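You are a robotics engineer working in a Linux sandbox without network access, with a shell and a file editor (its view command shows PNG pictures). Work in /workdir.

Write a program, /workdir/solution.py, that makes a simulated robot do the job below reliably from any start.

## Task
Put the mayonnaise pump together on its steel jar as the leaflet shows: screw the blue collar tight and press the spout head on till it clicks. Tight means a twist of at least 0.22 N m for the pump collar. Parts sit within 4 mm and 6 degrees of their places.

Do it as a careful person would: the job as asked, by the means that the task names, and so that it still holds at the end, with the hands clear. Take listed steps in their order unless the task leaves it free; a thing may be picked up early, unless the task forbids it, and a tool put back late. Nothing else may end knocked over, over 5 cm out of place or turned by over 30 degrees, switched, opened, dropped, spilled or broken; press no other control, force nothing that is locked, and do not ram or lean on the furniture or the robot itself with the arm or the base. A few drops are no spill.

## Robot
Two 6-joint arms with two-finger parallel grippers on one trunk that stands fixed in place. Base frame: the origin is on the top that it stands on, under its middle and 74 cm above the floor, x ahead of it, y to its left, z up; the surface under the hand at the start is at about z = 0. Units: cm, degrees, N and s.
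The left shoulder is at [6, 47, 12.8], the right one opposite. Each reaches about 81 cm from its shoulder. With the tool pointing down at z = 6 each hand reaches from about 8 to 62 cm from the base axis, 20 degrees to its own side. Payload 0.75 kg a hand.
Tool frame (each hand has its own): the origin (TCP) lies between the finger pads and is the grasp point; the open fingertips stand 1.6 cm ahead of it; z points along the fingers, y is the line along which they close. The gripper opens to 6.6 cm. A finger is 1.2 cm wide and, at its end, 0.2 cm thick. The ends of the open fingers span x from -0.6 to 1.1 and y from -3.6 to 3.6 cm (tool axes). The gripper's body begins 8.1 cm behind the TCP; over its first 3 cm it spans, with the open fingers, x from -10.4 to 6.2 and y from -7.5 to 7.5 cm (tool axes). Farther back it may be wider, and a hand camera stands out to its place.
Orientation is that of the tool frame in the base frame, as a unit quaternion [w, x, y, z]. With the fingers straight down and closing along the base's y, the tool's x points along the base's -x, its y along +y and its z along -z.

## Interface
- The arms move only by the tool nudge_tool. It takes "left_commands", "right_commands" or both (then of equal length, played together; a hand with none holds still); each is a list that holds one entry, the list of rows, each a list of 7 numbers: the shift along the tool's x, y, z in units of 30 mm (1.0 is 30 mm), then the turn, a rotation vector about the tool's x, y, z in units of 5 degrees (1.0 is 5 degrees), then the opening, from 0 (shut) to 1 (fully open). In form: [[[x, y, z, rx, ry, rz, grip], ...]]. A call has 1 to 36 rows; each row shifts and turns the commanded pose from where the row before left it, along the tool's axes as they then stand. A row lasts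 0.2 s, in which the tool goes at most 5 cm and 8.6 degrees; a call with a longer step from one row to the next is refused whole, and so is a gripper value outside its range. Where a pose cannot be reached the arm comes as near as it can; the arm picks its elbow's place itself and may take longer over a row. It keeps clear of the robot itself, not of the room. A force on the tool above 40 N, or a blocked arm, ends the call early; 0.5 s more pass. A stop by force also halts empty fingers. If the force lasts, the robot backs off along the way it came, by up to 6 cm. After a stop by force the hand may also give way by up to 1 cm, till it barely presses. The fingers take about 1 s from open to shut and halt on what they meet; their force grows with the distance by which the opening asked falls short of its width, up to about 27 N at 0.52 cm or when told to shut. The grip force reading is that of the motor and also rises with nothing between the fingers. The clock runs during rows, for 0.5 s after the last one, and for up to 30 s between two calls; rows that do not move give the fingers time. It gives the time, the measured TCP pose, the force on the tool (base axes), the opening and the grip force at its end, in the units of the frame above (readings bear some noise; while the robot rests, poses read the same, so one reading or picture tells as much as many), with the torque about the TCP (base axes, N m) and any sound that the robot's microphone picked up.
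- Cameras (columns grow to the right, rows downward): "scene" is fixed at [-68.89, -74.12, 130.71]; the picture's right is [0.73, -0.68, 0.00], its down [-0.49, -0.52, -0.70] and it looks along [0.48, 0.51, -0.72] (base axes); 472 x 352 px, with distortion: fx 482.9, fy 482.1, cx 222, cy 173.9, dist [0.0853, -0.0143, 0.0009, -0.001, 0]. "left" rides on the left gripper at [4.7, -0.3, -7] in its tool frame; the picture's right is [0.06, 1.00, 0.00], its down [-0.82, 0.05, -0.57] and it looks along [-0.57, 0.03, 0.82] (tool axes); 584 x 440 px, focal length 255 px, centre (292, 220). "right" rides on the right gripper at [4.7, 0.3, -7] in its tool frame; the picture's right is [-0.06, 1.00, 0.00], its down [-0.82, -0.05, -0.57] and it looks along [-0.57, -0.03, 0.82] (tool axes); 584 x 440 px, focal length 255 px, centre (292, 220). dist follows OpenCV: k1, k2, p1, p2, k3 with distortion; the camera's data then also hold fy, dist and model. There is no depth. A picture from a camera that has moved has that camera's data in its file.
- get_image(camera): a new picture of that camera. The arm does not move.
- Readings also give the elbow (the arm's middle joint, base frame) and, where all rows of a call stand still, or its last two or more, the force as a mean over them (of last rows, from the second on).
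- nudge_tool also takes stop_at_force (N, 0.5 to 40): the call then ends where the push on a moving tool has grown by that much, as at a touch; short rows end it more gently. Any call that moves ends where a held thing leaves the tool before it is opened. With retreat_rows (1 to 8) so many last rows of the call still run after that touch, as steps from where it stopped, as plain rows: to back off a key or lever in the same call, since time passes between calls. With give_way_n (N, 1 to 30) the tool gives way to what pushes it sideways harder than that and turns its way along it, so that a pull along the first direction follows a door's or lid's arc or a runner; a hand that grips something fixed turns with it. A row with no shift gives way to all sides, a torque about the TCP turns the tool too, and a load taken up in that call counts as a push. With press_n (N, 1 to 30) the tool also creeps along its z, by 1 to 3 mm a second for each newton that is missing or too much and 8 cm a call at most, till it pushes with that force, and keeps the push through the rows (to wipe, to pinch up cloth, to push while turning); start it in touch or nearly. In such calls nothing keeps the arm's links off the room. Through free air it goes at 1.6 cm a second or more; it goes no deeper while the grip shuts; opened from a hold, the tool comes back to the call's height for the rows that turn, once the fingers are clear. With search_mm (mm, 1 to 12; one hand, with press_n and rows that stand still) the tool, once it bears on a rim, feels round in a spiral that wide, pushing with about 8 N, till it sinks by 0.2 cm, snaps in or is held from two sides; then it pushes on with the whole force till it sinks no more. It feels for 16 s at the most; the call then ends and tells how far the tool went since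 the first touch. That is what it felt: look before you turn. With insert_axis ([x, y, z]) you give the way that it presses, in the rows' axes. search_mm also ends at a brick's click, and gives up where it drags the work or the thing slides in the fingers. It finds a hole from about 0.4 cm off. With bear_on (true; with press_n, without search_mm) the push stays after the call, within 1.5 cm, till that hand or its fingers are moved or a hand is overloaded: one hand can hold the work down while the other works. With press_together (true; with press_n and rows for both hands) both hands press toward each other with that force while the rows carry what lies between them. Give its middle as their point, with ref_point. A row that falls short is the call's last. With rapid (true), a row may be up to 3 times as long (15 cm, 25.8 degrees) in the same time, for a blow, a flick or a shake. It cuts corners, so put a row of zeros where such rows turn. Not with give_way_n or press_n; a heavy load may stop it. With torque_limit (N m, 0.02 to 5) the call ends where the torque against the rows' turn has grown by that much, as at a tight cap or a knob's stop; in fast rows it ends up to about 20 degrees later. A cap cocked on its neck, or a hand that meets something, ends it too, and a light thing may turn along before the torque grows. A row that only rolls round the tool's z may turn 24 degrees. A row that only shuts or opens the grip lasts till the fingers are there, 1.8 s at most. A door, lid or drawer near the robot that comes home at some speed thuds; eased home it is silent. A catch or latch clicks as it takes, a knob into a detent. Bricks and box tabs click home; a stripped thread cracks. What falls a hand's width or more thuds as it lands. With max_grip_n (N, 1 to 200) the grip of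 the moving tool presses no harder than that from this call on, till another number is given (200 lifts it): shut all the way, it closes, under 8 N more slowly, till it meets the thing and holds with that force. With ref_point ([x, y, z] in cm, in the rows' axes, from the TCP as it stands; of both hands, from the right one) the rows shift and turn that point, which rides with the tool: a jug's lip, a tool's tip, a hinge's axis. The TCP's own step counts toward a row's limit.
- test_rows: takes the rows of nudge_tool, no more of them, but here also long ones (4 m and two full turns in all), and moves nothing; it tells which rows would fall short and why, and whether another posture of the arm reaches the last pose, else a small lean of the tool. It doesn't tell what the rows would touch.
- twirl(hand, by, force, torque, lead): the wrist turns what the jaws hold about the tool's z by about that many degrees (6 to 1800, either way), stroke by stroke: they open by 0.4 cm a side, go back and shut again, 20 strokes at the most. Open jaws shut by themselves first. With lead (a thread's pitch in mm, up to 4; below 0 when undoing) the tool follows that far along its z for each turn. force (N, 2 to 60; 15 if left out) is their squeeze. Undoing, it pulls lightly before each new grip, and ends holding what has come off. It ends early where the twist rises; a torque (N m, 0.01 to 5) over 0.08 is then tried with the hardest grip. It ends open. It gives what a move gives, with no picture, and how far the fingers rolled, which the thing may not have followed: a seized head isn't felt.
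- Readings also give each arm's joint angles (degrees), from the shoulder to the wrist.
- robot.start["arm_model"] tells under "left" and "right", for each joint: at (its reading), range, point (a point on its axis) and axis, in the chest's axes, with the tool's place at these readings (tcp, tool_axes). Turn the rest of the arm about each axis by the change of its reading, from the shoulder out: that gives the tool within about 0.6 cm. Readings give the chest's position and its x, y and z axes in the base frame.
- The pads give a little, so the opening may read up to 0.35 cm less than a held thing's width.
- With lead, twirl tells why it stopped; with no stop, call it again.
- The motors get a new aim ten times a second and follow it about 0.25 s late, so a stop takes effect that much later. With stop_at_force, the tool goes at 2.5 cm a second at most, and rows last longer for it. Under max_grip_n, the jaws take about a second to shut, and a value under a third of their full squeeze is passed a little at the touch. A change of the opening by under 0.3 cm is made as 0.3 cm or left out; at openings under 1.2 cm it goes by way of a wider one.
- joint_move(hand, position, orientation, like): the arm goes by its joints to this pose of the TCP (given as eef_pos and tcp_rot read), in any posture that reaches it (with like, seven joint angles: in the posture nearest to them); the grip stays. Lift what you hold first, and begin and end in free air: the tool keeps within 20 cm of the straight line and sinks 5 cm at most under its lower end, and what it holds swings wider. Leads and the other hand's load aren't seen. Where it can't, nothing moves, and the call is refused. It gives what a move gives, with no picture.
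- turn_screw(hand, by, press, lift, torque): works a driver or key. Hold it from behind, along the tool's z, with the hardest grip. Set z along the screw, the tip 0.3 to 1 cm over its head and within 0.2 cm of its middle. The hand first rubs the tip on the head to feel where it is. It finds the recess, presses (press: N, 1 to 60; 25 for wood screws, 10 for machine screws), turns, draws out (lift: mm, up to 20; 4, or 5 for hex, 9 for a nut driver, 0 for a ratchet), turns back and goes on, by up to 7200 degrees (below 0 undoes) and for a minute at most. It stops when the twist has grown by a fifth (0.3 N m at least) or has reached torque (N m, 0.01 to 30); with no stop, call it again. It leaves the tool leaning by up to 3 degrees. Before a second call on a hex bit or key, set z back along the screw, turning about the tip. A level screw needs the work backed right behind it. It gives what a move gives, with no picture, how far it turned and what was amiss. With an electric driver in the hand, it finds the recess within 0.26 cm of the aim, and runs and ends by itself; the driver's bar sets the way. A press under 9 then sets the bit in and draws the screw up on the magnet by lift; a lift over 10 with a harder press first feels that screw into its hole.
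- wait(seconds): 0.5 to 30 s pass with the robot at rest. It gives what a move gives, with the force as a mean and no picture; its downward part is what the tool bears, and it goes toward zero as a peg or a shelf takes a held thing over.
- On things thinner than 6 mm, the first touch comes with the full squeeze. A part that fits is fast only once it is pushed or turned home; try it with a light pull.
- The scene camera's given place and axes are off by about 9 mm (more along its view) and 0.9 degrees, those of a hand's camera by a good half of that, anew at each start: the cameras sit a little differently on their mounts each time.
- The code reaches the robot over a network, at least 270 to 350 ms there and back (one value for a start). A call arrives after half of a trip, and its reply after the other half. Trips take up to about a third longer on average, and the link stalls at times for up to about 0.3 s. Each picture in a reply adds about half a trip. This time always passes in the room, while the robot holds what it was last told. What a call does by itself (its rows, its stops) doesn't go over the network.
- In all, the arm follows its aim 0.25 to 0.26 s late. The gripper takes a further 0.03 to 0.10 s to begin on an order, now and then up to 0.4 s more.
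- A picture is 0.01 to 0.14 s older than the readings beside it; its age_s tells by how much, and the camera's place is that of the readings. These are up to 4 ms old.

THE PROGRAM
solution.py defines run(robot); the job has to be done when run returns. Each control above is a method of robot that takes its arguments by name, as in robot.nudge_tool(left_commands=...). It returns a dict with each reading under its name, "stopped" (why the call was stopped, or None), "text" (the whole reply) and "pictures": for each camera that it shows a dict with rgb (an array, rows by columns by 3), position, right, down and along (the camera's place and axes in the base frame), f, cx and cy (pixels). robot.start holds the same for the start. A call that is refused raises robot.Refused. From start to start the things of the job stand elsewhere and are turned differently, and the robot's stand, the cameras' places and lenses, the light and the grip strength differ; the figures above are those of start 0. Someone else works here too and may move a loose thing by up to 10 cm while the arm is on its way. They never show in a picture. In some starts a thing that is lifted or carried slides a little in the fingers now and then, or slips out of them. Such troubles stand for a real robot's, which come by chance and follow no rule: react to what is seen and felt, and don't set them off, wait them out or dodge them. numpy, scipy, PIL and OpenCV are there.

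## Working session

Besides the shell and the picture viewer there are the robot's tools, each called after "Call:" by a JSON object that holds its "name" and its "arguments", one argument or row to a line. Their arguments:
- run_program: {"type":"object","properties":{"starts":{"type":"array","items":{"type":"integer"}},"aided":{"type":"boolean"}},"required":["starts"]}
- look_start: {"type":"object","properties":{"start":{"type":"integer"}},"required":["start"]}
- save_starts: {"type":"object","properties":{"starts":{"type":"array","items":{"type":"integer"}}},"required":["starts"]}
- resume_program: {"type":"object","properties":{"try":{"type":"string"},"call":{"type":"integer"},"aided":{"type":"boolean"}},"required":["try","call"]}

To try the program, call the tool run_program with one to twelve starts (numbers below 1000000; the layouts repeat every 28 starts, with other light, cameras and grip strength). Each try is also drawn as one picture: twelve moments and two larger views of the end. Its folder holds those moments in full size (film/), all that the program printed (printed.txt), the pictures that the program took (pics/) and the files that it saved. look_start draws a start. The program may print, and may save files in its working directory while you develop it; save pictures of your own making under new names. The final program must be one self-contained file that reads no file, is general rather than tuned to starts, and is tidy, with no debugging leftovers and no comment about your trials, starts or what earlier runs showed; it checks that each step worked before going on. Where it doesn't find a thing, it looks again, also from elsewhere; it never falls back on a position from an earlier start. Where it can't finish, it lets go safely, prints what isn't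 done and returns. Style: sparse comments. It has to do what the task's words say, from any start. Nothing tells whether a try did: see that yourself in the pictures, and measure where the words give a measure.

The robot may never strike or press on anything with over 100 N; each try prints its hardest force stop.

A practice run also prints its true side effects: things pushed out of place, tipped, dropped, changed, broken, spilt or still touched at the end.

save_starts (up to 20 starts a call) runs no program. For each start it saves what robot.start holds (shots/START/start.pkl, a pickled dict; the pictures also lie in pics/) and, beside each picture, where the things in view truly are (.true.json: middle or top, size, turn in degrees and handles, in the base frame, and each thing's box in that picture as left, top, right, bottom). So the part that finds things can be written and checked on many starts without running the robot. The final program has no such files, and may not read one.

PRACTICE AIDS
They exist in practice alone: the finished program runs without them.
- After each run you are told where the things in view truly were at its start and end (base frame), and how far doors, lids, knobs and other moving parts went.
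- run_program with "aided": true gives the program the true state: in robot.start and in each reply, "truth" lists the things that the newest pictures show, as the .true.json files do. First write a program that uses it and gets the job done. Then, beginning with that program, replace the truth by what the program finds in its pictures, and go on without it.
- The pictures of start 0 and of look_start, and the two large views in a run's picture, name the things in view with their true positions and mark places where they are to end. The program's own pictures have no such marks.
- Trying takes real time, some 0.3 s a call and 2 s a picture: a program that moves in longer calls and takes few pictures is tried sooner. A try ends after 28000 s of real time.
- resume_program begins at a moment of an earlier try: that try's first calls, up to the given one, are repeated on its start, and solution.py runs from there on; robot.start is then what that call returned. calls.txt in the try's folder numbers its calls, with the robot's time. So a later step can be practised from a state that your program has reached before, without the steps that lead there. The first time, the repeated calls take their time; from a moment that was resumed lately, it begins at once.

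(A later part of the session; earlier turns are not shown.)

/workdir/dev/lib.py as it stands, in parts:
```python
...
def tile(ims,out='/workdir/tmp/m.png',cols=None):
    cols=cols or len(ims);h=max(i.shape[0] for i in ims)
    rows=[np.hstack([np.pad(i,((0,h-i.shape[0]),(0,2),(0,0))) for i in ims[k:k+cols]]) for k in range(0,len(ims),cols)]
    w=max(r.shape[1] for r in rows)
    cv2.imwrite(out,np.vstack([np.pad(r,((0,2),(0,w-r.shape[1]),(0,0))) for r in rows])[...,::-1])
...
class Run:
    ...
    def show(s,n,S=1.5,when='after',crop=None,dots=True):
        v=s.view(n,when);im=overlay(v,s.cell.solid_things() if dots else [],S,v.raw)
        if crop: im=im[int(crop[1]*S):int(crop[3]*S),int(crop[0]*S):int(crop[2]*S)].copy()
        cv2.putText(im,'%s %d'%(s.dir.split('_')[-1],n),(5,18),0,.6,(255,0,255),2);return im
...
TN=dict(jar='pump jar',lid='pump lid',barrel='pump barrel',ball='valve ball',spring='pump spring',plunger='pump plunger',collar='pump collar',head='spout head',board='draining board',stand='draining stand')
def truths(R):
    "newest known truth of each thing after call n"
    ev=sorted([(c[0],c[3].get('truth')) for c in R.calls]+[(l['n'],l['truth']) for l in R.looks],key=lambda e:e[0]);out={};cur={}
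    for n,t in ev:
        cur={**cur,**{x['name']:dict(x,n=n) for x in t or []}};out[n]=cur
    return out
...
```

```bash
cd /workdir && cat src/p4_shapes.py src/p5_sight.py
```

```text
# ---------------------------------------------------------------- shapes

class Solid:
    """An upright prism with rounded corners; with a wall it is a tube."""

    def __init__(self, radius, low, high, half=None, wall=np.inf, at=(0, 0)):
        self.radius, self.low, self.high, self.wall = radius, low, high, wall
        self.core = np.zeros(2) if half is None else np.array(half) - radius
        self.at = np.array(at, float)

    def level_distance(self, points):
        d = abs(points[..., :2] - self.at) - self.core
        return norm(np.maximum(d, 0)) + np.minimum(d.max(-1), 0) - self.radius

    def distance(self, points):
        d = np.stack([self.level_distance(points),
                      np.maximum(self.low - points[..., 2], points[..., 2] - self.high)], -1)
        return norm(np.maximum(d, 0)) + np.minimum(d.max(-1), 0)

    def hides(self, eye, points, grow):
        ray = eye - points
        rise = np.where(abs(ray[:, 2]) < 1e-6, 1e-6, ray[:, 2])
        ends = np.sort((np.array([[self.low - grow], [self.high + grow]]) - points[:, 2]) / rise, 0).clip(0, 1)
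        nearest = ((self.at - points[:, :2]) * ray[:, :2]).sum(1) / ((ray[:, :2] ** 2).sum(1) + 1e-9)
        steps = np.r_[np.linspace(ends[0], ends[1], 5 if self.core.any() else 2), [nearest.clip(*ends)]]
        d = self.level_distance(points + steps[..., None] * ray)
        return (ends[1] > ends[0]) & (d.min(0) < grow) & (d.max(0) > -self.wall - grow)

    def skin(self):
        """A coarse net of points on the prism's sides."""
        a, b = self.core + self.radius
        ring = [(x, y) for x in np.linspace(-a, a, 3 + int(a)) for y in np.linspace(-b, b, 3 + int(b))
                if abs(x) == a or abs(y) == b]
        ring = np.array(ring) + self.at
        ring -= unit(ring - self.at) * self.level_distance(ring)[:, None]
        return np.array([(x, y, z) for x, y in ring for z in np.linspace(self.low, self.high, 2 + int((self.high - self.low) / 2))])

    def loop(self, z, inset=0.0):
        """Points round the prism at a height, each with its outward direction and its tangent."""
        r, gap = self.radius - inset, 0.5 if self.core.any() else 0.1 + 0.06 * self.radius
        n = max(3, round(np.pi / 2 * r / gap))
        rows = []
        for k, corner in enumerate(self.core * [[1, 1], [-1, 1], [-1, -1], [1, -1]]):
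            turn, reach = rot_z(90 * k), self.core[1 - k % 2]
            side = int(2 * reach / gap)
            for along in (np.arange(side) + 0.5) * 2 * reach / max(side, 1):
                rows.append([*(corner - along * turn[:2, 1]), 0, *turn[:, 0]])
            rows += [[*corner, 0, *rot_z(90 * (k + (i + 0.5) / n))[:, 0]] for i in range(n)]
        rows = np.array(rows)
        out = rows[:, 3:]
        return np.c_[rows[:, :3] + r * out + [*self.at, z], out, np.cross(EZ, out)]


# An edge gives, for an eye in the thing's own frame, rows of point, outward direction and tangent.

def rim(solid, z, inset=0.0):
    """A ring on a top face; it shows where the eye is well above it."""
    rows = solid.loop(z, inset)
    return lambda eye: rows[unit(eye - rows[:, :3])[:, 2] > 0.3]


def seam(solid, z, up):
    """A line round the side wall, crossed upward (up = 1) or downward (up = -1)."""
    rows = solid.loop(z)
    crossed = np.c_[rows[:, :3], 0.3 * rows[:, 3:6] + up * EZ, rows[:, 6:]]
    return lambda eye: crossed[(unit(eye - rows[:, :3]) * rows[:, 3:6]).sum(1) > 0.35]


def contour(solid, z, up, inset=0.0):
    """The part of a top (up = 1) or bottom (up = -1) rim that stands against the background."""
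    rows = solid.loop(z, inset)

    def edge(eye):
        ray = unit(eye - rows[:, :3])
        front, face = (ray * rows[:, 3:6]).sum(1), up * ray[:, 2]
        return (rows + np.r_[0, 0, 0, 0, 0, up, 0, 0, 0])[(front < -0.03) & (face > 0) | (front > 0) & (face < 0)
                                                          if up > 0 else front * face < 0]
    return edge


def crease(solid, z, side, inset=0.0):
    """The part of a top rim whose outer (side = 1) or inner (side = -1) wall faces the eye."""
    rows = solid.loop(z, inset)
    return lambda eye: rows[side * (unit(eye - rows[:, :3]) * rows[:, 3:6]).sum(1) > 0.04]


def flanks(start, end, radius, gap=0.3):
    start, end = np.array(start, float), np.array(end, float)
    axis = unit(end - start)
    line = np.linspace(start, end, max(2, round(norm(end - start) / gap)))

    def edge(eye):
        to_eye = eye - start - axis * ((eye - start) @ axis)
        if norm(to_eye) < 1.3 * radius:
            return np.zeros((0, 9))
        cos = radius / norm(to_eye)
        outs = [cos * unit(to_eye) + s * np.sqrt(1 - cos ** 2) * np.cross(axis, unit(to_eye)) for s in (1, -1)]
        return np.concatenate([np.c_[line + radius * out, np.tile(np.r_[out, axis], (len(line), 1))] for out in outs])
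    return edge


def globe(centre, radius):
    def edge(eye):
        cos = radius / norm(eye - centre)
        turn = swing(EZ, unit(eye - centre))
        ring = Solid(radius, 0, 0).loop(0)
        out = (np.sqrt(1 - cos ** 2) * ring[:, 3:6] + cos * EZ) @ turn.T
        return np.c_[centre + radius * out, out, ring[:, 6:] @ turn.T]
    return edge


def line(start, end, out, count):
    rows = np.c_[np.linspace(start, end, count), np.tile(np.r_[out, unit(np.subtract(end, start))], (count, 1))]
    return lambda eye: rows


# The colour change that an edge shows when it is crossed outward; ANY is a change of any kind.
ANY = (0, 0, 0)
TO_LIGHT, TO_DARK = (1 / 3, 1 / 3, 1 / 3), (-1 / 3, -1 / 3, -1 / 3)
TO_GREEN, FROM_GREEN = (-0.5, 1, -0.5), (0.5, -1, 0.5)
TO_BLUE, FROM_BLUE = (-0.5, -0.5, 1), (0.5, 0.5, -1)


class Thing(Frame):
    """A frame at the middle of a thing's foot, with the thing's solids and edges."""

    def __init__(self, belief, name, solids, edges, symmetry=0):
        super().__init__(belief)
        self.name, self.solids, self.edges, self.symmetry = name, solids, edges, symmetry
        self.known = False
        self.height = max(solid.high for solid in solids)

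    def reset(self, parent, local, sigma):
        super().reset(parent, local, sigma)
        self.known = True

    def point(self, z):
        return apply(self.pose, [0, 0, z])

    def distance(self, points):
        own = apply(inverse(self.pose), points)
        return np.min([solid.distance(own) for solid in self.solids], 0)

    def skin(self):
        return np.concatenate([solid.skin() for solid in self.solids])


def catalogue(belief):
    """The things of the job, by name: their solids, their edges and the turn after which they look alike."""
    board = Solid(0.83, 0, 0.8, half=(10.5, 10))
    stand, sleeve = Solid(0.83, 0, 0.8, half=(6, 6.5)), Solid(2.05, 0.8, 5.3, wall=0.33, at=(3, 3))
    jar = Solid(1.35, 0, 10.3, half=(5.5, 5.5), wall=0.15)
    plug, plate = Solid(1.1, 0, 0.8, half=(5.2, 5.2)), Solid(1.37, 0.8, 1.16, half=(5.82, 5.82))
    neck = Solid(2.0, 1.16, 3.4, wall=0.42)
    tip, body, flange = Solid(0.55, 0, 2.7), Solid(1.5, 2.7, 10.4, wall=0.22), Solid(1.9, 10.4, 11.4, wall=0.6)
    coil = Solid(1.06, 0, 5.0, wall=0.1)
    piston, stem = Solid(1.15, 0, 1.3), Solid(0.6, 1.3, 6.0)
    collar = Solid(2.52, 0, 2.25, wall=1.85)
    cap, spout = Solid(1.5, 0, 1.85), Solid(0.45, 1.2, 2.0, half=(0.45, 4), at=(0, -4))
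    shapes = {
        "board": ([board], [(contour(board, 0.8, 1), FROM_GREEN), (contour(board, 0, -1), FROM_GREEN)], 180),
        "stand": ([stand, sleeve], [(contour(stand, 0.8, 1), FROM_GREEN), (contour(stand, 0, -1), FROM_GREEN)], 180),
        "jar": ([jar], [(crease(jar, 10.3, 1), TO_DARK), (crease(jar, 10.3, -1, 0.17), TO_LIGHT)], 90),
        "lid": ([plug, plate, neck], [(contour(plate, 1.16, 1), ANY), (rim(neck, 3.4, 0.35), ANY)], 90),
        "barrel": ([tip, body, flange],
                   [(crease(flange, 11.25, -1, 0.66), TO_LIGHT), (rim(flange, 11.4), ANY),
                    (flanks((0, 0, 3), (0, 0, 10.2), 1.5), ANY), (flanks((0, 0, 0.1), (0, 0, 1.5), 0.55), ANY)], 0),
        "ball": ([Solid(0.6, 0.2, 1.4)], [(globe(np.array([0, 0, 0.8]), 0.8), ANY)], 0),
        "spring": ([coil], [(flanks((0, 0, 0.1), (0, 0, 4.9), 1.08), ANY), (contour(coil, 4.93, 1), ANY),
                            (contour(coil, 0.1, -1), ANY), (crease(coil, 4.9, -1, 0.14), ANY)], 0),
        "plunger": ([piston, stem],
                    [(flanks((0, 0, 1.6), (0, 0, 5.7), 0.6), ANY), (rim(stem, 6.0, 0.27), TO_LIGHT),
                     (contour(piston, 1.3, 1), ANY), (contour(piston, 0.15, -1), ANY),
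                     (seam(piston, 0.55, -1), TO_LIGHT), (seam(piston, 0.8, 1), TO_LIGHT)], 0),
        "collar": ([collar], [(contour(collar, 2.15, 1, 0.03), FROM_BLUE), (contour(collar, 0.07, -1), FROM_BLUE),
                              (flanks((0, 0, 0.2), (0, 0, 2), 2.53), FROM_BLUE)], 0),
        "head": ([cap, spout],
                 [(contour(cap, 1.83, 1), ANY), (contour(cap, 0.02, -1), ANY), (rim(cap, 2.05, 0.26), ANY),
                  (flanks((0, 0, 0.2), (0, 0, 1.6), 1.51), ANY), (flanks((0, -1.9, 1.6), (0, -7.0, 1.6), 0.48), ANY)], 360),
    }
    return {name: Thing(belief, name, *shape) for name, shape in shapes.items()}


def trunk(belief):
    """The robot's own fixed parts: the pedestals, and the post that leans back from the middle one."""
    pedestals = [Solid(5.5, 0, 9)] + [Solid(8, 0, 18, at=(6, y)) for y in (47, -47)]
    parts = Thing(belief, "pedestals", pedestals, []), Thing(belief, "post", [Solid(3.2, 0, 45)], [])
    for part, place in zip(parts, (pose(), pose([0, 0, 7], rot_y(-25.5)))):
        part.reset(None, place, np.zeros(6))
    return list(parts)


class Hand(Thing):
    """The gripper, in the tool frame, with its camera."""

    FINGER_LINES = [((1.01, -0.07, 1.3), (1.45, 1.04, -1.0), (1, 0.5, 0.3), 16),
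                    ((0.8, 0, 1.53), (0.15, -0.03, 1.46), (0, 0, 1), 8),
                    ((-0.1, -0.03, 1.3), (-2.04, 0.51, -4.0), (-1, -0.3, 0), 20),
                    ((0.65, 0.46, -2.4), (0.87, 0.59, -3.6), (-1, 0, 0), 6)]
    FINGER_SHADOW = [(1.0, -0.05, 1.55), (1.45, 1.04, -1.0), (1.8, 1.9, -2.8), (3.05, 1.3, -4.9), (3.05, 6, -4.9),
                     (-3, 9, -7), (-2.9, 0.74, -6.4), (0, -0.05, 1.55)]

    def __init__(self, belief, side, tool):
        super().__init__(belief, side + " hand", [Solid(1, 0, 1)], [])
        self.reset(tool, np.eye(4), np.zeros(6))
        s = 1 if side == "left" else -1
        along = unit(np.array([-0.5726, 0.0339 * s, 0.8191]))
        right = unit(np.array([0.0591 * s, 0.9983, 0.0]))
        mount = pose([4.7, -0.3 * s, -7.0], np.c_[right, np.cross(along, right), along])
        self.camera = Frame(belief, tool, mount, spread(0.4, 0.4, 0.35, 0.45))
        self.open_to(6.6)

    def open_to(self, opening):
        self.solids = [Solid(0.5, -13, -8.1, half=(2.8, 7.5)), Solid(0.5, -13, -7.6, half=(8.3, 2.4), at=(-2.1, 0)),
                       Solid(1, -24, -13, half=(3.8, 3.8))]
        self.edges, self.shadows = [], []
        for s in (1, -1):
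            mirror, gap = np.array([1, s, 1]), np.array([0, opening / 2, 0])
            self.edges += [(line((a + gap) * mirror, (b + gap) * mirror, out * mirror, n), TO_LIGHT)
                           for a, b, out, n in self.FINGER_LINES]
            self.shadows.append((self.FINGER_SHADOW + gap) * mirror)
            self.solids += [Solid(0.1, low, high, half=(wide, thick), at=(x, s * (opening / 2 + thick)))
                            for low, high, x, wide, thick in
                            ((0.2, 1.55, 0.35, 0.8, 0.28), (-2.5, 0.2, 0.1, 1.5, 0.8), (-8.1, -2.5, 0.1, 2.7, 1.5))]


# ---------------------------------------------------------------- sight

def response(change, tints):
    """How well colour changes (..., 3) match the changes that the edges should show."""
    return np.where(tints.any(-1), (change * tints).sum(-1), norm(change) / np.sqrt(3))


# Edge points: place in the camera's axes, pixel, normal, colour change, pixel shift per twist, edge's number.
Samples = namedtuple("Samples", "seen pixels normal tints moves edge")


class View:
    """One picture of a hand camera, against which the things' edges are fitted."""

    SCATTER, EDGE_BIAS, SHIFT_BIAS = 0.6, 0.4, 0.2

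    def __init__(self, picture, hand, things):
        self.hand, self.camera, self.things = hand, hand.camera, things
        self.belief = hand.belief
        self.focal, self.centre = picture["f"], np.array([picture["cx"], picture["cy"]]) - 0.5
        self.rgb = cv2.GaussianBlur(np.asarray(picture["rgb"], np.float32), (0, 0), 0.7)
        soft = cv2.GaussianBlur(self.rgb, (0, 0), 1.4)
        self.slope = np.stack(np.gradient(soft, axis=(1, 0)), 2)
        self.size = np.array(self.rgb.shape[1::-1])
        self.free = np.ones(self.rgb.shape[:2], np.uint8)

    def mask_fingers(self):
        shadow = np.zeros_like(self.free)
        for outline in self.hand.shadows:
            pixels = self.pixels(apply(inverse(self.camera.value), outline))
            cv2.fillPoly(shadow, [np.round(pixels).astype(np.int32)], 1)
        self.free = 1 - cv2.dilate(shadow, np.ones((7, 7), np.uint8))

    def pixels(self, seen):
        return seen[..., :2] / np.maximum(seen[..., 2:], 0.2) * self.focal + self.centre

    def cells(self, pixels):
        """Whole pixel coordinates, and which of them show the room."""
        cell = np.round(pixels).astype(int)
        u, v = cell[..., 0].clip(3, self.size[0] - 4), cell[..., 1].clip(3, self.size[1] - 4)
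        return u, v, (u == cell[..., 0]) & (v == cell[..., 1]) & (self.free[v, u] > 0)

    def colours(self, pixels):
        pixels = pixels.astype(np.float32)
        return cv2.remap(self.rgb, pixels[..., 0], pixels[..., 1], cv2.INTER_LINEAR, borderMode=cv2.BORDER_REPLICATE)

    def shows(self, points, owner=None):
        """Which points of the room are in the picture and not covered."""
        seen = apply(inverse(self.camera.pose), points)
        clear = self.cells(self.pixels(seen))[2] & (seen[:, 2] > 1)
        for thing in self.things():
            if thing is not self.hand and clear.any():
                to_own = inverse(thing.pose)
                own, eye = apply(to_own, points[clear]), apply(to_own, self.camera.at)
                grow = -0.05 if thing is owner else 0.04
                clear[clear] = ~np.any([solid.hides(eye, own, grow) for solid in thing.solids], 0)
        return clear

    def samples(self, thing, placed=None):
        """The thing's edge points that show; for a trial pose, all of them."""
        relative = inverse(self.camera.pose) @ (thing.pose if placed is None else placed)
        eye = inverse(relative)[:3, 3]
        parts = [(edge(eye), (*tint, k)) for k, (edge, tint) in enumerate(thing.edges)]
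        rows = np.concatenate([np.c_[part, np.tile(tags, (len(part), 1))] for part, tags in parts])
        if placed is None:
            lifted = rows[:, :3] + 0.08 * unit(eye - rows[:, :3]) + 0.04 * rows[:, 3:6]
            rows = rows[self.shows(apply(thing.pose, lifted), thing)]
        seen = apply(relative, rows[:, :3])
        depth = np.maximum(seen[:, 2], 0.2)[:, None, None]
        shift = self.focal / depth * (relative[:2, :3] - seen[:, :2, None] / depth * relative[2, :3])
        normal = unit(np.einsum("nij,nj->ni", shift, rows[:, 6:9]))[:, ::-1] * [1, -1]
        normal *= np.sign(np.einsum("ni,nij,nj->n", normal, shift, rows[:, 3:6]) + 1e-9)[:, None]
        moves = np.concatenate([np.cross(rows[:, None, :3], shift), shift], 2)
        return Samples(seen, self.pixels(seen), normal, rows[:, 9:12], moves, rows[:, 12])

    def rate(self, pixels, normal, tints):
        """For each of many placings of the edge points, the share that lies on fitting edges."""
        u, v, free = self.cells(pixels)
        slope = self.slope[v, u]
        across = slope[..., 0, :] * normal[:, :1] + slope[..., 1, :] * normal[:, 1:]
        along = slope[..., 1, :] * normal[:, :1] - slope[..., 0, :] * normal[:, 1:]
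        across, along = response(across, tints), abs(response(along, tints))
        return (free * (across - along) / (abs(across) + along + 3)).mean(-1)

    def nearest_edges(self, pixels, normal, tints, reach):
        """For each point, the way along its normal to the best edge, and whether there is one."""
        steps = np.arange(-reach - 1, reach + 1.1, 0.5)
        comb = pixels[:, None] + steps[:, None] * normal[:, None]
        aside = (normal[:, ::-1] * [1, -1])[:, None]
        left, middle, right = (self.colours(comb + k * aside) for k in (-1, 0, 1))
        profile = (left + middle + right) / 3
        strength = response(profile[:, 2:] - profile[:, :-2], tints[:, None])
        askew = abs(response((right - left)[:, 2:-2] / 2, tints[:, None]))
        before, peak, after = strength[:, :-2], strength[:, 1:-1], strength[:, 2:]
        good = (peak >= before) & (peak > after) & (peak > 2.5) & (askew < 0.6 * peak)
        steps = steps[2:-2]
        k = np.argmax(good * np.sqrt(abs(peak)) * np.exp(-(steps / reach) ** 2), 1)
        before, peak, after, good = (a[np.arange(len(k)), k] for a in (before, peak, after, good))
        return steps[k] + 0.25 * (before - after) / np.minimum(before - 2 * peak + after, -1e-6), good

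    def coarse(self, thing, doubt):
        """The twist within the doubt that best lays the thing's edges on the picture's."""
        _, pixels, normal, tints, moves, _ = (a[::2] for a in self.samples(thing))
        if len(pixels) < 6:
            return np.zeros(6)
        sizes, axes = np.linalg.eigh(doubt)
        root = axes * np.sqrt(sizes.clip(0))
        effect = np.einsum("ni,nij->nj", normal, moves) @ root
        sizes, axes = np.linalg.eigh(effect.T @ effect / len(effect))
        counts = np.minimum(2.5 * np.sqrt(sizes[-3:].clip(0)), (3, 22, 22)).astype(int)
        grid = np.stack(np.meshgrid(*(np.arange(-n, n + 1) * 3 / (n + 0.5) for n in counts)), -1).reshape(-1, 3)
        grid = grid[norm(grid) < 3.3]
        twists = grid @ (root @ axes[:, -3:]).T
        rates = np.concatenate([self.rate(pixels + np.einsum("nij,mj->mni", moves, some), normal, tints)
                                for some in np.array_split(twists, 1 + len(twists) // 1000)])
        return twists[np.argmax(rates - 0.008 * norm(grid) ** 2)]

    def fit(self, thing, reaches=(4, 3, 2, 2), sweep=True):
        """Corrects the belief by the thing's edges. Returns the share and the number of them that agree."""
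        saved = self.belief.save()
        cov, jac = saved[1], thing.against(self.camera)
        doubt = jac @ cov @ jac.T
        error = np.zeros(len(cov))
        if sweep:
            error = cov @ jac.T @ np.linalg.solve(doubt + 1e-9 * np.eye(6), self.coarse(thing, doubt))
        flaw = np.diag(spread(0.1, 0.1, 0.012, 0.02) ** 2)
        for reach in reaches:
            self.belief.restore(saved, error)
            _, pixels, normal, tints, moves, edge = self.samples(thing)
            if len(pixels) < 10:
                self.belief.restore(saved)
                return 0.0, 0
            way, good = self.nearest_edges(pixels, normal, tints, reach)
            effect, jac = np.einsum("ni,nij->nj", normal, moves), thing.against(self.camera)
            doubt, start, left = jac @ cov @ jac.T, jac @ error, way
            biases = np.c_[self.EDGE_BIAS * (edge[:, None] == np.unique(edge)), self.SHIFT_BIAS * normal]
            for scale in (reach / 2, reach / 3, reach / 4):
                weight = good / (1 + (left / scale) ** 2) / self.SCATTER ** 2
                blame = np.linalg.solve(np.eye(biases.shape[1]) + (biases.T * weight) @ biases, biases.T * weight)
                weighted = effect.T * weight - (effect.T * weight) @ biases @ blame
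                info = weighted @ effect
                gain = np.linalg.inv(np.eye(6) + info @ (doubt + flaw))
                pull = gain @ weighted @ (way + effect @ start)
                left = way - effect @ ((doubt + flaw) @ pull - start)
                left -= (biases @ blame @ left).clip(-0.6, 0.6)
            error = cov @ jac.T @ pull
        self.belief.restore(saved, error)
        cov = cov - cov @ jac.T @ gain @ info @ jac @ cov
        self.belief.cov = (cov + cov.T) / 2
        agree = good & (abs(left) < 0.9)
        surprise = pull @ doubt @ pull
        return agree.mean() * min(1, 40 / (surprise + 1e-9)), int(agree.sum())

    def candidates(self, thing, around, radius, turns, count=4):
        """The likeliest upright poses of a thing within a radius of a pose."""
        step = max(0.15, 2.6 * norm(around[:3, 3] + thing.height * EZ - self.camera.at) / self.focal)
        patch = np.stack(np.meshgrid(*[np.arange(-3, 3, step) + step / 2] * 2, [0]), -1).reshape(-1, 3)
        patches = np.arange(-(radius // 6 + 1), radius // 6 + 2) * 6
        found = []
        for middle in (np.array([x, y, 0]) for x in patches for y in patches if np.hypot(x, y) < radius + 4):
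            for turn in turns:
                placed = pose(around[:3, 3] + middle, rot_z(turn) @ around[:3, :3])
                seen, _, normal, tints, *_ = self.samples(thing, placed)
                some = slice(None, None, 1 + len(seen) // 60)
                pixels = self.pixels(seen[some] + (patch @ self.camera.pose[:3, :3])[:, None])
                rates = self.rate(pixels, normal[some], tints[some]) - (norm(patch + middle) > radius)
                found.append((rates.max(), shifted(placed, patch[rates.argmax()])))
        best = []
        for _, placed in sorted(found, key=lambda entry: -entry[0]):
            if len(best) < count and all(norm((placed - other)[:3, 3]) > 0.8 or
                                         abs(wrap(yaw_of(placed) - yaw_of(other))) > 8 for other in best):
                best.append(placed)
        return best
```

```bash
cd /workdir && cat dev/hooks.py dev/full.py dev/lib.py dev/mk.sh dev/res.py dev/sh.py dev/live.py; ls runs | tail -20; nproc
```

```text
# ======== dev hooks
import pickle,time,traceback,os
np.set_printoptions(precision=2,suppress=True,linewidth=200)
class DEV:
    looks=[];calls=[];n=0;cell=None;lines=[];marks=[]
def say(*a,loud=True):
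    s=' '.join(('%.2f'%x if isinstance(x,(float,np.floating)) else str(x)) for x in a)
    s='[%d] '%DEV.n+s;DEV.lines.append(s)
    if loud: print(s)
def state_of(cell):
    fr=cell.belief.frames
    return dict(values=[f.value for f in fr],cov=cell.belief.cov.astype(np.float64),parents=[fr.index(f.parent) if getattr(f,'parent',None) else None for f in fr],
        known=[getattr(f,'known',None) for f in fr],q=[a.motors.q for a in cell.arms],opening=[a.motors.opening for a in cell.arms],held=[a.held.name if a.held else None for a in cell.arms],
        aim=[a.motors.aim for a in cell.arms],bias=[a.motors.bias for a in cell.arms],grip=[a.motors.grip for a in cell.arms],n=DEV.n,extra={k:v for k,v in cell.__dict__.items() if isinstance(v,(int,float,bool,str,set,np.ndarray)) or v is None}|dict(done=list(getattr(cell,'done',[]))))
def set_state(cell,s):
    fr=cell.belief.frames
    for a,q,o,h,aim,b,g in zip(cell.arms,s['q'],s['opening'],s['held'],s['aim'],s['bias'],s['grip']):
        a.motors.q=a.tool.q=q;a.motors.opening=o;a.hand.open_to(o);a.held=cell.things.get(h);a.motors.aim=aim;a.motors.bias=b;a.motors.grip=g
    for f,v,p,k in zip(fr,s['values'],s['parents'],s['known']):
        f.value=v
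        if isinstance(f,Tool): f.refresh()
        else: f.parent=None if p is None else fr[p]
        if k is not None: f.known=k
    n=len(s['cov']);cell.belief.cov[:n,:n]=s['cov'];cell.__dict__.update(s['extra']);cell.done=list(getattr(cell,'done',[]))
class Spy:
    def __init__(s,r): s.r=r;s.start=r.start;s.Refused=r.Refused
    def __getattr__(s,k):
        f=getattr(s.r,k)
        def g(**kw):
            r=f(**kw);DEV.n+=1
            if k=='get_image':
                p=r['pictures'][kw['camera']]
                DEV.looks.append(dict(n=DEV.n,side=kw['camera'],png=cv2.imencode('.png',np.asarray(p['rgb']),[cv2.IMWRITE_PNG_COMPRESSION,1])[1] if DEV.keep else None,pic={a:b for a,b in p.items() if a!='rgb'},before=state_of(DEV.cell),truth=r.get('truth'),fits=[]))
            else:
                DEV.calls.append((DEV.n,k,{a:b for a,b in kw.items() if 'commands' not in a},{a:b for a,b in r.items() if a!='pictures'},[a.motors.aim for a in DEV.cell.arms]))
                if r.get('stopped'): say('STOPPED',r['stopped'],loud=False)
                if r.get('heard'): say('SOUND',r['heard'],loud=r['heard'] not in('snap',))
            return r
        return g
DEV.keep=False
_fit=View.fit
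def fit(self,thing,*a,**k):
    r=_fit(self,thing,*a,**k)
    if DEV.looks: DEV.looks[-1]['fits'].append((thing.name,round(float(r[0]),2),r[1]))
    return r
View.fit=fit
_get=Spy.__getattr__
def _after():
    if DEV.looks and 'after' not in DEV.looks[-1]:
        l=DEV.looks[-1];l['after']=state_of(DEV.cell);say('look',l['side'],' '.join('%s %.2f/%d'%f for f in l['fits']),loud=False)
def _g(s,k):
    _after();return _get(s,k)
Spy.__getattr__=_g
def mark(name):
    _after();DEV.marks.append((name,state_of(DEV.cell)));say('==',name,'t=%.0f'%DEV.cell.reply['clock'],loud=False)
def dev_run(robot,body,cls=None,resume=None):
    DEV.looks=[];DEV.calls=[];DEV.n=0;DEV.lines=[];DEV.marks=[]
    if resume:
        robot.start={**resume['start'],**robot.start}
    cell=DEV.cell=(cls or Cell)(Spy(robot))
    if resume: set_state(cell,resume['state']);cell.note(robot.start);DEV.n=resume['state']['n']
    try: body(cell)
    except Trouble as e: say('TROUBLE',e)
    except Exception: say(traceback.format_exc()[-500:])
    mark('end')
    pickle.dump(dict(start={k:v for k,v in robot.start.items() if k!='pictures'},looks=DEV.looks,calls=DEV.calls,marks=DEV.marks),open('log.pkl','wb'))
    open('log.txt','w').write('\n'.join(DEV.lines)+'\n')
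def where(t): return '%s %s yaw %.1f lean %.1f'%(t.name,t.at,yaw_of(t.pose),lean_of(t.pose))
def _wrap(cls,name,before=None,after=None):
    f=getattr(cls,name)
    def g(s,*a,**k):
        if before: before(s,*a,**k)
        r=f(s,*a,**k)
        if after: _after();after(s,r,*a,**k)
        return r
    setattr(cls,name,g)
def _rel(c,step):
    rel=inverse(c.things[step.base].pose)@c.things[step.name].pose
    return '%s lean %.1f'%(rel[:3,3],lean_of(rel))
_wrap(Job,'fit',lambda c,step:mark('%s %d'%(step.name,sum(m[0].startswith(step.name) for m in DEV.marks))))
_wrap(Job,'screw',lambda c,step:mark('screw'))
_wrap(Job,'find',lambda c,t,*a,**k:say('find',t.name,loud=len(DEV.marks)>0),lambda c,r,t,*a,**k:say('found',where(t),loud=len(DEV.marks)>0))
_wrap(Job,'choose_grasp',None,lambda c,r,step:say('grasp',r[0].side,'az %.0f tilt %.0f'%(bearing(c.things[step.name].pose@r[1]),180-lean_of(r[1])),where(c.things[step.name]),loud=False))
_wrap(Job,'line_up',None,lambda c,r,arm,step,*a:say('lined',_rel(c,step),'in hand',apply(arm.held.value,[0,0,step.grip]),arm.held.value[:3,2],loud=False))
for n in ('lower','press'): _wrap(Job,n,None,lambda c,r,arm,step,g:say('lowered',step.name,r,_rel(c,step),'F',arm.motors.force,loud=not r))
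_wrap(Job,'turn_collar',None,lambda c,r,arm:say('stroke',r,'q5 %.0f tq %.2f'%(arm.motors.q[5],arm.motors.torque[2]),_rel(c,STEPS[5]),where(c.lid),loud=False))
def _bore(c,r,step):
    if step.name in('ball','spring','barrel'):
        arm=c.right;top=c.things['barrel'].point(11.4)
        for d in (0,-40,40,-80,80,-120,120):
            g=arm.viewpoint(top,arm.outward(top)+d,-10,13,25)
            if arm.margin(g)>7 and arm.clearance([g])>2: break
        else: return
        arm.travel(g);c.look_at_pump(arm);say('bore',step.name,loud=False)
_wrap(Job,'fit',None,_bore)
def body(c):
    try: c.assemble()
    finally:
        _after();c.robot.r.get_image(camera='scene')
def run(robot): dev_run(robot,body,Job)
import glob,pickle,sys,time
exec(''.join(open(f).read() for f in sorted(glob.glob('/workdir/src/p*.py'))))
np.set_printoptions(precision=2,suppress=True,linewidth=200)
def overlay(view,things,S=2,rgb=None):
    im=cv2.resize((255*((view.rgb if rgb is None else rgb)/255)**.7).astype(np.uint8),None,fx=S,fy=S,interpolation=cv2.INTER_CUBIC)
    cs,_=cv2.findContours(cv2.resize(view.free,None,fx=S,fy=S),cv2.RETR_LIST,cv2.CHAIN_APPROX_SIMPLE);cv2.drawContours(im,cs,-1,(90,90,0))
    for t in things:
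        if not t.known: continue
        fr=view.free
        if t is view.hand: view.free=np.ones_like(fr)
        _,px,n,ti,*_=view.samples(t);view.free=fr
        if not len(px): continue
        w,g=view.nearest_edges(px,n,ti,2)
        for p,ok in zip(px,g&(abs(w)<.9)):
            cv2.circle(im,tuple(int(v) for v in np.round(((p+.5)*S-.5)*8)),6,(0,255,255) if ok else (255,0,0),-1,cv2.LINE_AA,3)
    return im
def tile(ims,out='/workdir/tmp/m.png',cols=None):
    cols=cols or len(ims);h=max(i.shape[0] for i in ims)
    rows=[np.hstack([np.pad(i,((0,h-i.shape[0]),(0,2),(0,0))) for i in ims[k:k+cols]]) for k in range(0,len(ims),cols)]
    w=max(r.shape[1] for r in rows)
    cv2.imwrite(out,np.vstack([np.pad(r,((0,2),(0,w-r.shape[1]),(0,0))) for r in rows])[...,::-1])
exec(open('/workdir/dev/hooks.py').read())
class FakeRobot:
    Refused=Exception
    def __init__(s,start): s.start=start
class Run:
    def __init__(s,name):
        s.dir=sorted(glob.glob(f'/workdir/runs/{name}' if 'start' in name else f'/workdir/runs/{name}*'))[0];s.__dict__.update(pickle.load(open(s.dir+'/log.pkl','rb')))
        s.cell=globals().get('Job',Cell)(FakeRobot(s.start));s.by={l['n']:l for l in s.looks}
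        s.files=sorted(f for f in glob.glob(s.dir+'/pics/*.png') if not f.split('/')[-1].startswith('000_') and 'scene' not in f);s.files.sort(key=lambda f:int(f.split('/')[-1].split('_')[0]))
    def rgb(s,l): return cv2.imread(s.files[len(s.files)-len(s.looks)+[x['n'] for x in s.looks].index(l['n'])])[...,::-1].copy()
    def view(s,n,when='after'):
        l=s.by[n];set_state(s.cell,l[when]);arm=s.cell.arms[l['side']=='right']
        v=View({**l['pic'],'rgb':s.rgb(l)},arm.hand,s.cell.solid_things);v.mask_fingers();v.raw=s.rgb(l);v.arm=arm;return v
    def show(s,n,S=1.5,when='after',crop=None,dots=True):
        v=s.view(n,when);im=overlay(v,s.cell.solid_things() if dots else [],S,v.raw)
        if crop: im=im[int(crop[1]*S):int(crop[3]*S),int(crop[0]*S):int(crop[2]*S)].copy()
        cv2.putText(im,'%s %d'%(s.dir.split('_')[-1],n),(5,18),0,.6,(255,0,255),2);return im
def zoom(R,n,name,z=None,half=3.2,size=360,dots=True,when='after'):
    v=R.view(n,when);t=R.cell.things[name];p=apply(inverse(v.camera.pose),t.point(t.height/2 if z is None else z));px=v.pixels(p);h=half*v.focal/p[2]
    S=size/(2*h);M=np.array([[S,0,size/2-S*px[0]],[0,S,size/2-S*px[1]]])
    im=cv2.warpAffine((255*(v.raw/255)**.7).astype(np.uint8),M,(size,size),flags=cv2.INTER_CUBIC)
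    if dots:
        _,q,nn,ti,*_=v.samples(t)
        if len(q):
            w,g=v.nearest_edges(q,nn,ti,2)
            for a,ok in zip(q@M[:,:2].T+M[:,2],g&(abs(w)<.9)): cv2.circle(im,tuple(int(x) for x in np.round(a*8)),9,(0,255,255) if ok else (255,0,0),-1,cv2.LINE_AA,3)
    cv2.putText(im,'%s %d'%(R.dir.split('/')[-1].replace('_start',':'),n),(5,16),0,.5,(255,0,255),1);return im
TN=dict(jar='pump jar',lid='pump lid',barrel='pump barrel',ball='valve ball',spring='pump spring',plunger='pump plunger',collar='pump collar',head='spout head',board='draining board',stand='draining stand')
def truths(R):
    "newest known truth of each thing after call n"
    ev=sorted([(c[0],c[3].get('truth')) for c in R.calls]+[(l['n'],l['truth']) for l in R.looks],key=lambda e:e[0]);out={};cur={}
    for n,t in ev:
        cur={**cur,**{x['name']:dict(x,n=n) for x in t or []}};out[n]=cur
    return out
def middle(t): return apply(t.pose,[0,-3.35,1.05] if t.name=='head' else [0,0,dict(ball=.8).get(t.name,t.height/2)])
def err(c,tr,a,b):
    if TN[a] not in tr or TN[b] not in tr: return np.full(3,np.nan)
    return middle(c.things[a])-middle(c.things[b])-(np.array(tr[TN[a]]['centre'])-tr[TN[b]]['centre'])
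#!/bin/bash
cd /workdir; cat src/p*.py dev/hooks.py "$@" > solution.py; python3 -c "import ast;ast.parse(open('solution.py').read())"
from lib import *
import base64,zlib
R=Run(sys.argv[1]);st=dict(R.marks)[sys.argv[2]]
open('/workdir/tmp/resume.py','w').write('import base64,zlib\nRESUME=pickle.loads(zlib.decompress(base64.b64decode(%r)))\n'%base64.b64encode(zlib.compress(pickle.dumps(dict(start=R.start,state=st)))))
print(R.dir,'call',st['n'])
# sh.py RUN COLS SCALE [crop x0,y0,x1,y1|-] n...   (prefix n with r for raw, b for before)
from lib import *
R=Run(sys.argv[1]);crop=None if sys.argv[4]=='-' else [int(v) for v in sys.argv[4].split(',')]
ns=sys.argv[5:] or [str(l['n']) for l in R.looks]
tile([R.show(int(n.lstrip('rb')),float(sys.argv[3]),'before' if n[0]=='b' else 'after',crop,n[0]!='r') for n in ns],cols=int(sys.argv[2]))
from lib import *
E={}
for r in sys.argv[1:]:
  for d in sorted(glob.glob(f'/workdir/runs/{r}*' if 'start' not in r else f'/workdir/runs/{r}')):
    R=Run(d.split('/')[-1]);T=truths(R)
    for line in open(R.dir+'/log.txt'):
        if ' lined ' in line:
            n=int(line[1:line.index(']')]);l=[l for l in R.looks if l['n']<=n][-1];set_state(R.cell,l['after']);h=[a.held.name for a in R.cell.arms if a.held][0]
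            e=err(R.cell,T[l['n']],h,'jar' if h=='lid' else 'lid');E.setdefault(h,[]).append((d.split('start')[-1],n,e))
for h,v in E.items():
    e=np.array([x[2] for x in v]);print('%-8s'%h,len(e),'mean',np.nanmean(e,0),'sd',np.nanstd(e,0),' '.join('%s@%d%s'%x for x in v if norm(x[2][:2])>.25 or abs(x[2][2])>.35))
015_start2
016_start2
017_start2
018_start0
018_start10
018_start3
019_start12
019_start16
019_start21
019_start3
019_start33
019_start35
020_start12
020_start16
020_start21
020_start36
020_start37
020_start39
020_start41
020_start42
2
```

```bash
cd /workdir && ls runs/020_start16 && cut -c1-220 runs/020_start16/log.txt | sed -n 1,90p
```

```text
calls.txt
film
film.png
log.pkl
log.txt
pics
printed.txt
solution.py
[4] look left left hand 0.94/94 board 0.99/151 board 0.75/110 board 0.46/70 board 0.45/58
[6] look left left hand 0.93/93 board 0.98/141
[8] look left left hand 0.95/95 board 1.00/144
[10] look left left hand 0.92/92 board 0.99/140
[12] look left left hand 0.90/90 board 0.96/123 lid 0.61/69 lid 0.58/66 lid 0.38/35 lid 0.62/71 lid 0.98/112 lid 0.98/112 lid 0.99/113 lid 0.28/26 collar 1.00/47 collar 0.22/8 collar 0.26/10 collar 0.29/12 collar 0.94/68
[15] look right right hand 0.93/93 stand 0.84/77 stand 0.31/28 stand 0.35/34 stand 0.33/26
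[17] look right right hand 0.95/95 stand 0.96/64
[19] look right right hand 0.97/97 stand 0.86/79
[21] look right right hand 0.92/92 stand 0.77/67
[23] look right right hand 0.95/95 stand 0.77/48 barrel 0.00/0 spring 0.43/38 plunger 0.22/21 ball 0.28/9 barrel 0.90/77 spring 0.85/76 plunger 0.95/74 ball 0.72/23
[26] find jar
[28] look left left hand 0.91/91 board 0.00/0 jar 1.00/78 jar 0.57/34 jar 0.49/38 jar 0.44/34 jar 1.00/78 jar 0.51/30 jar 0.49/38 jar 0.33/25
[30] look left left hand 0.93/93 board 1.00/48 stand 0.13/5 jar 0.99/79
[30] found jar [20.08  4.21  0.  ] yaw 37.3 lean 0.0
[32] look left left hand 0.91/91 board 1.00/51 jar 0.97/76
[34] look left left hand 0.87/87 board 1.00/60 jar 0.99/77
[37] look right right hand 0.92/92 stand 0.00/0 board 0.98/55 jar 0.93/50
[39] look right right hand 0.92/92 stand 0.88/14 board 0.91/68 jar 0.97/76
[40] == lid 0 t=136
[40] grasp left az -55 tilt 15 lid [20.22 29.29  0.81] yaw 5.4 lean 0.0
[42] look left left hand 0.95/95 board 0.92/69 lid 0.97/105
[46] look left left hand 0.91/91 board 0.82/36 lid 0.99/101
[49] look left board 0.95/36 lid 0.99/90
[51] look left board 1.00/29 lid 0.93/85
[54] look left board 0.00/0 stand 0.00/0 jar 0.00/0 jar 0.00/0 lid 0.96/87
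[55] look right right hand 0.88/88 stand 0.00/0 jar 0.90/43 lid 0.96/68
[57] look right right hand 0.95/95 stand 1.00/10 jar 0.97/28 lid 0.90/83
[59] look left board 0.00/0 stand 0.85/11 jar 0.00/0 jar 0.00/0 lid 0.96/87
[60] look right right hand 0.94/94 stand 1.00/10 jar 0.67/16 jar 0.67/16 lid 0.78/73 lid 0.85/80
[63] lined [ 0.02  0.06 10.7 ] lean 0.1 in hand [0.28 0.01 0.69] [-0.27  0.   -0.96]
[66] lowered lid True [ 0.01 -0.13  9.63] lean 0.8 F [0.7 2.6 0. ]
[71] look left left hand 0.84/84 board 0.00/0 stand 0.80/45 lid 1.00/109
[72] look right right hand 0.95/95 stand 1.00/10 lid 0.92/99
[72] == barrel 0 t=189
[72] grasp right az 59 tilt 20 barrel [ 19.46 -23.1    0.79] yaw -91.0 lean 0.0
[74] look right right hand 0.92/92 stand 0.97/34 barrel 0.97/109
[77] look right right hand 0.91/91 stand 1.00/40 barrel 0.79/92 barrel 0.88/104
[79] look right stand 0.95/38 barrel 0.90/86
[81] look right stand 1.00/31 barrel 0.92/87
[84] look right board 0.90/52 stand 0.00/0 lid 0.97/65 barrel 0.87/85 barrel 0.89/87
[85] look left left hand 0.74/74 board 0.00/0 lid 0.95/87 barrel 0.79/58 barrel 0.80/60
[87] look right board 0.92/47 stand 0.00/0 lid 0.95/63 barrel 0.88/86 barrel 0.87/85
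[88] look left left hand 0.74/74 board 0.00/0 lid 0.93/77 barrel 0.74/55 barrel 0.78/56
[89] lined [-0.03  0.02  3.85] lean 0.5 in hand [ 0.19 -0.01  0.66] [-0.33  0.01 -0.95]
[96] lowered barrel True [ 0.11  0.13 -6.03] lean 0.7 F [-0.5 -3.4 -0.2]
[101] look right right hand 0.90/90 board 0.99/94 stand 0.00/0 barrel 0.99/75
[102] look left left hand 0.74/74 board 0.00/0 barrel 0.97/72
[104] bore barrel
[104] look right right hand 0.96/96 board 0.91/41 stand 0.95/58 lid 1.00/63 barrel 1.00/92
[104] == ball 0 t=252
[104] grasp right az 69 tilt 20 ball [ 12.93 -17.04   1.6 ] yaw -91.0 lean 0.0
[106] look right right hand 0.89/89 stand 1.00/27 ball 0.97/31
[110] look right right hand 0.92/92 stand 0.97/29 ball 0.91/29
[113] look right stand 0.95/19 ball 0.93/14
[115] look right stand 0.97/39 ball 0.87/13 ball 0.80/12
[117] look right board 0.98/58 stand 0.00/0 lid 1.00/45 barrel 0.96/66 ball 1.00/14
[118] look left left hand 0.75/75 board 0.00/0 lid 0.95/35 barrel 0.66/49 ball 0.60/12 ball 0.63/12
[120] look right board 0.96/54 stand 0.00/0 lid 0.98/42 barrel 0.95/37 ball 1.00/14
[121] look left left hand 0.75/75 board 0.00/0 lid 0.89/33 barrel 0.86/44 ball 0.63/12 ball 0.63/12
[129] lined [ 0.02 -0.04 11.68] lean 0.2 in hand [0.25 0.   0.72] [-0.35 -0.01 -0.94]
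[130] lowered ball True [ 0.13 -0.08 11.39] lean 0.4 F [0.2 4.2 1.2]
[135] look right right hand 0.02/2 board 0.87/62 stand 0.00/0 ball 0.00/0
[136] look left left hand 0.75/75 board 0.00/0 ball 0.00/0
[138] bore ball
[138] look right right hand 0.99/99 board 0.62/26 stand 0.93/56 lid 0.13/9 lid 0.41/27
[138] == spring 0 t=319
[138] grasp right az 69 tilt 20 spring [ 19.49 -17.14   0.8 ] yaw -91.0 lean 0.1
[141] look right right hand 0.90/90 stand 0.97/34 spring 0.80/71 spring 0.83/75
[147] look right right hand 0.91/91 stand 0.97/34 spring 0.62/56 spring 0.67/60
[152] look right stand 0.97/30 spring 0.78/49 spring 0.83/52
[154] look right stand 0.97/34 spring 0.92/57
[156] look right board 0.81/39 stand 0.00/0 lid 0.18/8 lid 0.57/26 spring 0.84/52 spring 0.87/55
[157] look left left hand 0.76/76 board 0.00/0 lid 0.27/10 lid 0.66/23 barrel 0.28/21 spring 0.80/53 spring 0.68/41
[159] look right board 0.83/40 stand 0.00/0 lid 0.22/10 lid 0.57/23 spring 0.87/54 spring 0.84/52
[160] look left left hand 0.78/78 board 0.00/0 lid 0.66/23 lid 0.66/23 barrel 0.30/16 spring 0.76/50 spring 0.62/40
[170] lined [ 0.03  0.08 12.09] lean 0.6 in hand [ 0.32 -0.01  0.81] [-0.32  0.   -0.95]
[171] lowered spring False [ 0.12  0.11 11.68] lean 0.5 F [ 2.  11.  30.9]
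[175] look right board 0.82/45 stand 0.00/0 lid 0.23/11 lid 0.65/26 barrel 0.56/19 spring 0.78/47 spring 0.82/51
[176] look left left hand 0.76/76 board 0.00/0 lid 0.24/8 lid 0.71/24 barrel 0.23/15 spring 0.58/35 spring 0.59/33
[178] look left left hand 0.88/88 board 1.00/65 lid 0.16/6 lid 0.67/24 barrel 0.42/20 spring 0.57/29 spring 0.63/32
[180] look right board 0.85/35 stand 0.00/0 lid 0.39/18 lid 0.65/30 barrel 0.26/12 spring 0.83/50 spring 0.78/47
[181] look left left hand 0.88/88 board 1.00/64 lid 0.50/18 lid 0.63/22 spring 0.72/36 spring 0.66/33
[185] lined [-0.05 -0.03 11.58] lean 0.1 in hand [ 0.13 -0.02  0.41] [-0.27 -0.02 -0.96]
[189] lowered spring False [ 0.18 -0.05  9.17] lean 0.1 F [2.  3.9 3.3]
[193] look right board 0.90/37 stand 0.00/0 lid 0.48/23 lid 0.57/27 spring 0.73/44 spring 0.75/46
[194] look left left hand 0.79/79 board 1.00/13 lid 0.09/3 lid 0.74/25 barrel 0.34/25 spring 0.49/31 spring 0.68/43
[196] look left left hand 0.90/90 board 1.00/66 lid 0.45/17 lid 0.73/27 barrel 0.42/31 spring 0.71/36 spring 0.66/33
[198] look right board 0.82/27 stand 0.00/0 lid 0.42/19 lid 0.66/31 barrel 0.48/21 spring 0.82/49 spring 0.65/40
[199] look left left hand 0.91/91 board 1.00/66 lid 0.57/21 lid 0.75/27 barrel 0.36/18 spring 0.57/29 spring 0.33/17
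[209] lined [-0.05  0.05 11.94] lean 0.8 in hand [ 0.09 -0.02  0.42] [-0.28 -0.01 -0.96]
```

```bash
cd /workdir && grep -n "head" runs/020_start36/log.txt | cut -c1-260 | head -30
```

```text
5:[12] look left left hand 0.98/98 board 0.96/114 lid 0.59/65 lid 0.57/63 lid 0.58/64 lid 0.52/58 lid 0.99/110 lid 0.99/110 lid 0.99/110 lid 0.45/42 collar 0.96/44 collar 0.24/9 collar 0.31/13 collar 0.34/13 collar 0.97/71 collar 0.19/8 collar 0.36/16 collar 0
125:[357] == head 0 t=724
126:[357] find head
127:[359] look left left hand 0.86/86 board 0.00/0 head 0.49/21 head 0.50/21 head 0.30/17 head 0.00/0 head 0.00/0 head 0.32/16 head 0.32/16 head 0.00/0
128:[361] look left left hand 0.89/89 board 0.98/41 head 0.31/18 head 0.00/0 head 0.25/15 head 0.20/15 head 0.00/0 head 0.00/0 head 0.36/21 head 0.29/16
129:[363] look left left hand 0.94/94 board 0.00/0 head 0.00/0 head 0.39/38 head 0.00/0 head 0.41/41 head 0.00/0 head 0.00/0 head 0.38/34 head 0.37/37
130:[365] look left left hand 0.93/93 board 0.00/0 head 0.00/0 head 0.00/0 head 0.61/19 head 0.00/0 head 0.00/0 head 0.00/0 head 0.00/0 head 0.00/0
131:[365] TROUBLE the head was not found
```

```bash
cd /workdir/dev && cat > /tmp/a.py <<'E'
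from lib import *
R=Run('020_start16');T=truths(R)
for n in sorted(T):
    if 100<=n<=160 and n in R.by:
        print(n,[(k,T[n][TN[k]]['centre'],T[n][TN[k]]['n']) for k in ('jar','lid','barrel','ball')])
for c in R.calls:
    if 119<=c[0]<=138: print(c[0],c[1],c[2],c[3]['right_eef_pos'],c[3]['right_ft_force'],c[3]['right_opening'],c[3].get('heard'),c[3]['stopped'],c[3]['left_eef_pos'])
tile([R.show(n,1,dots=False) for n in (120,121,135,136,138,157)],cols=3)
E
PYTHONPATH=. python3 /tmp/a.py; cat ../runs/020_start16/printed.txt | tail
```

```text
[171] lowered spring False [ 0.12  0.11 11.68] lean 0.5 F [ 2.  11.  30.9]
[189] lowered spring False [ 0.18 -0.05  9.17] lean 0.1 F [2.  3.9 3.3]
[210] lowered spring False [-0.16  0.16 11.88] lean 1.0 F [-0.5  0.6 22.3]
[232] lowered spring False [-0.33  0.22 11.83] lean 1.5 F [ 1.9 10.4 25.1]
[233] TROUBLE the spring does not go into its placeTraceback (most recent call last):
  File "/tmp/a.py", line 1, in <module>
    from lib import *
  File "/workdir/dev/lib.py", line 2, in <module>
    exec(''.join(open(f).read() for f in sorted(glob.glob('/workdir/src/p*.py'))))
    ~~~~^^^^^^^^^^^^^^^^^^^^^^^^^^^^^^^^^^^^^^^^^^^^^^^^^^^^^^^^^^^^^^^^^^^^^^^^^^
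  File "<string>", line 8, in <module>
ModuleNotFoundError: No module named 'cv2'
```

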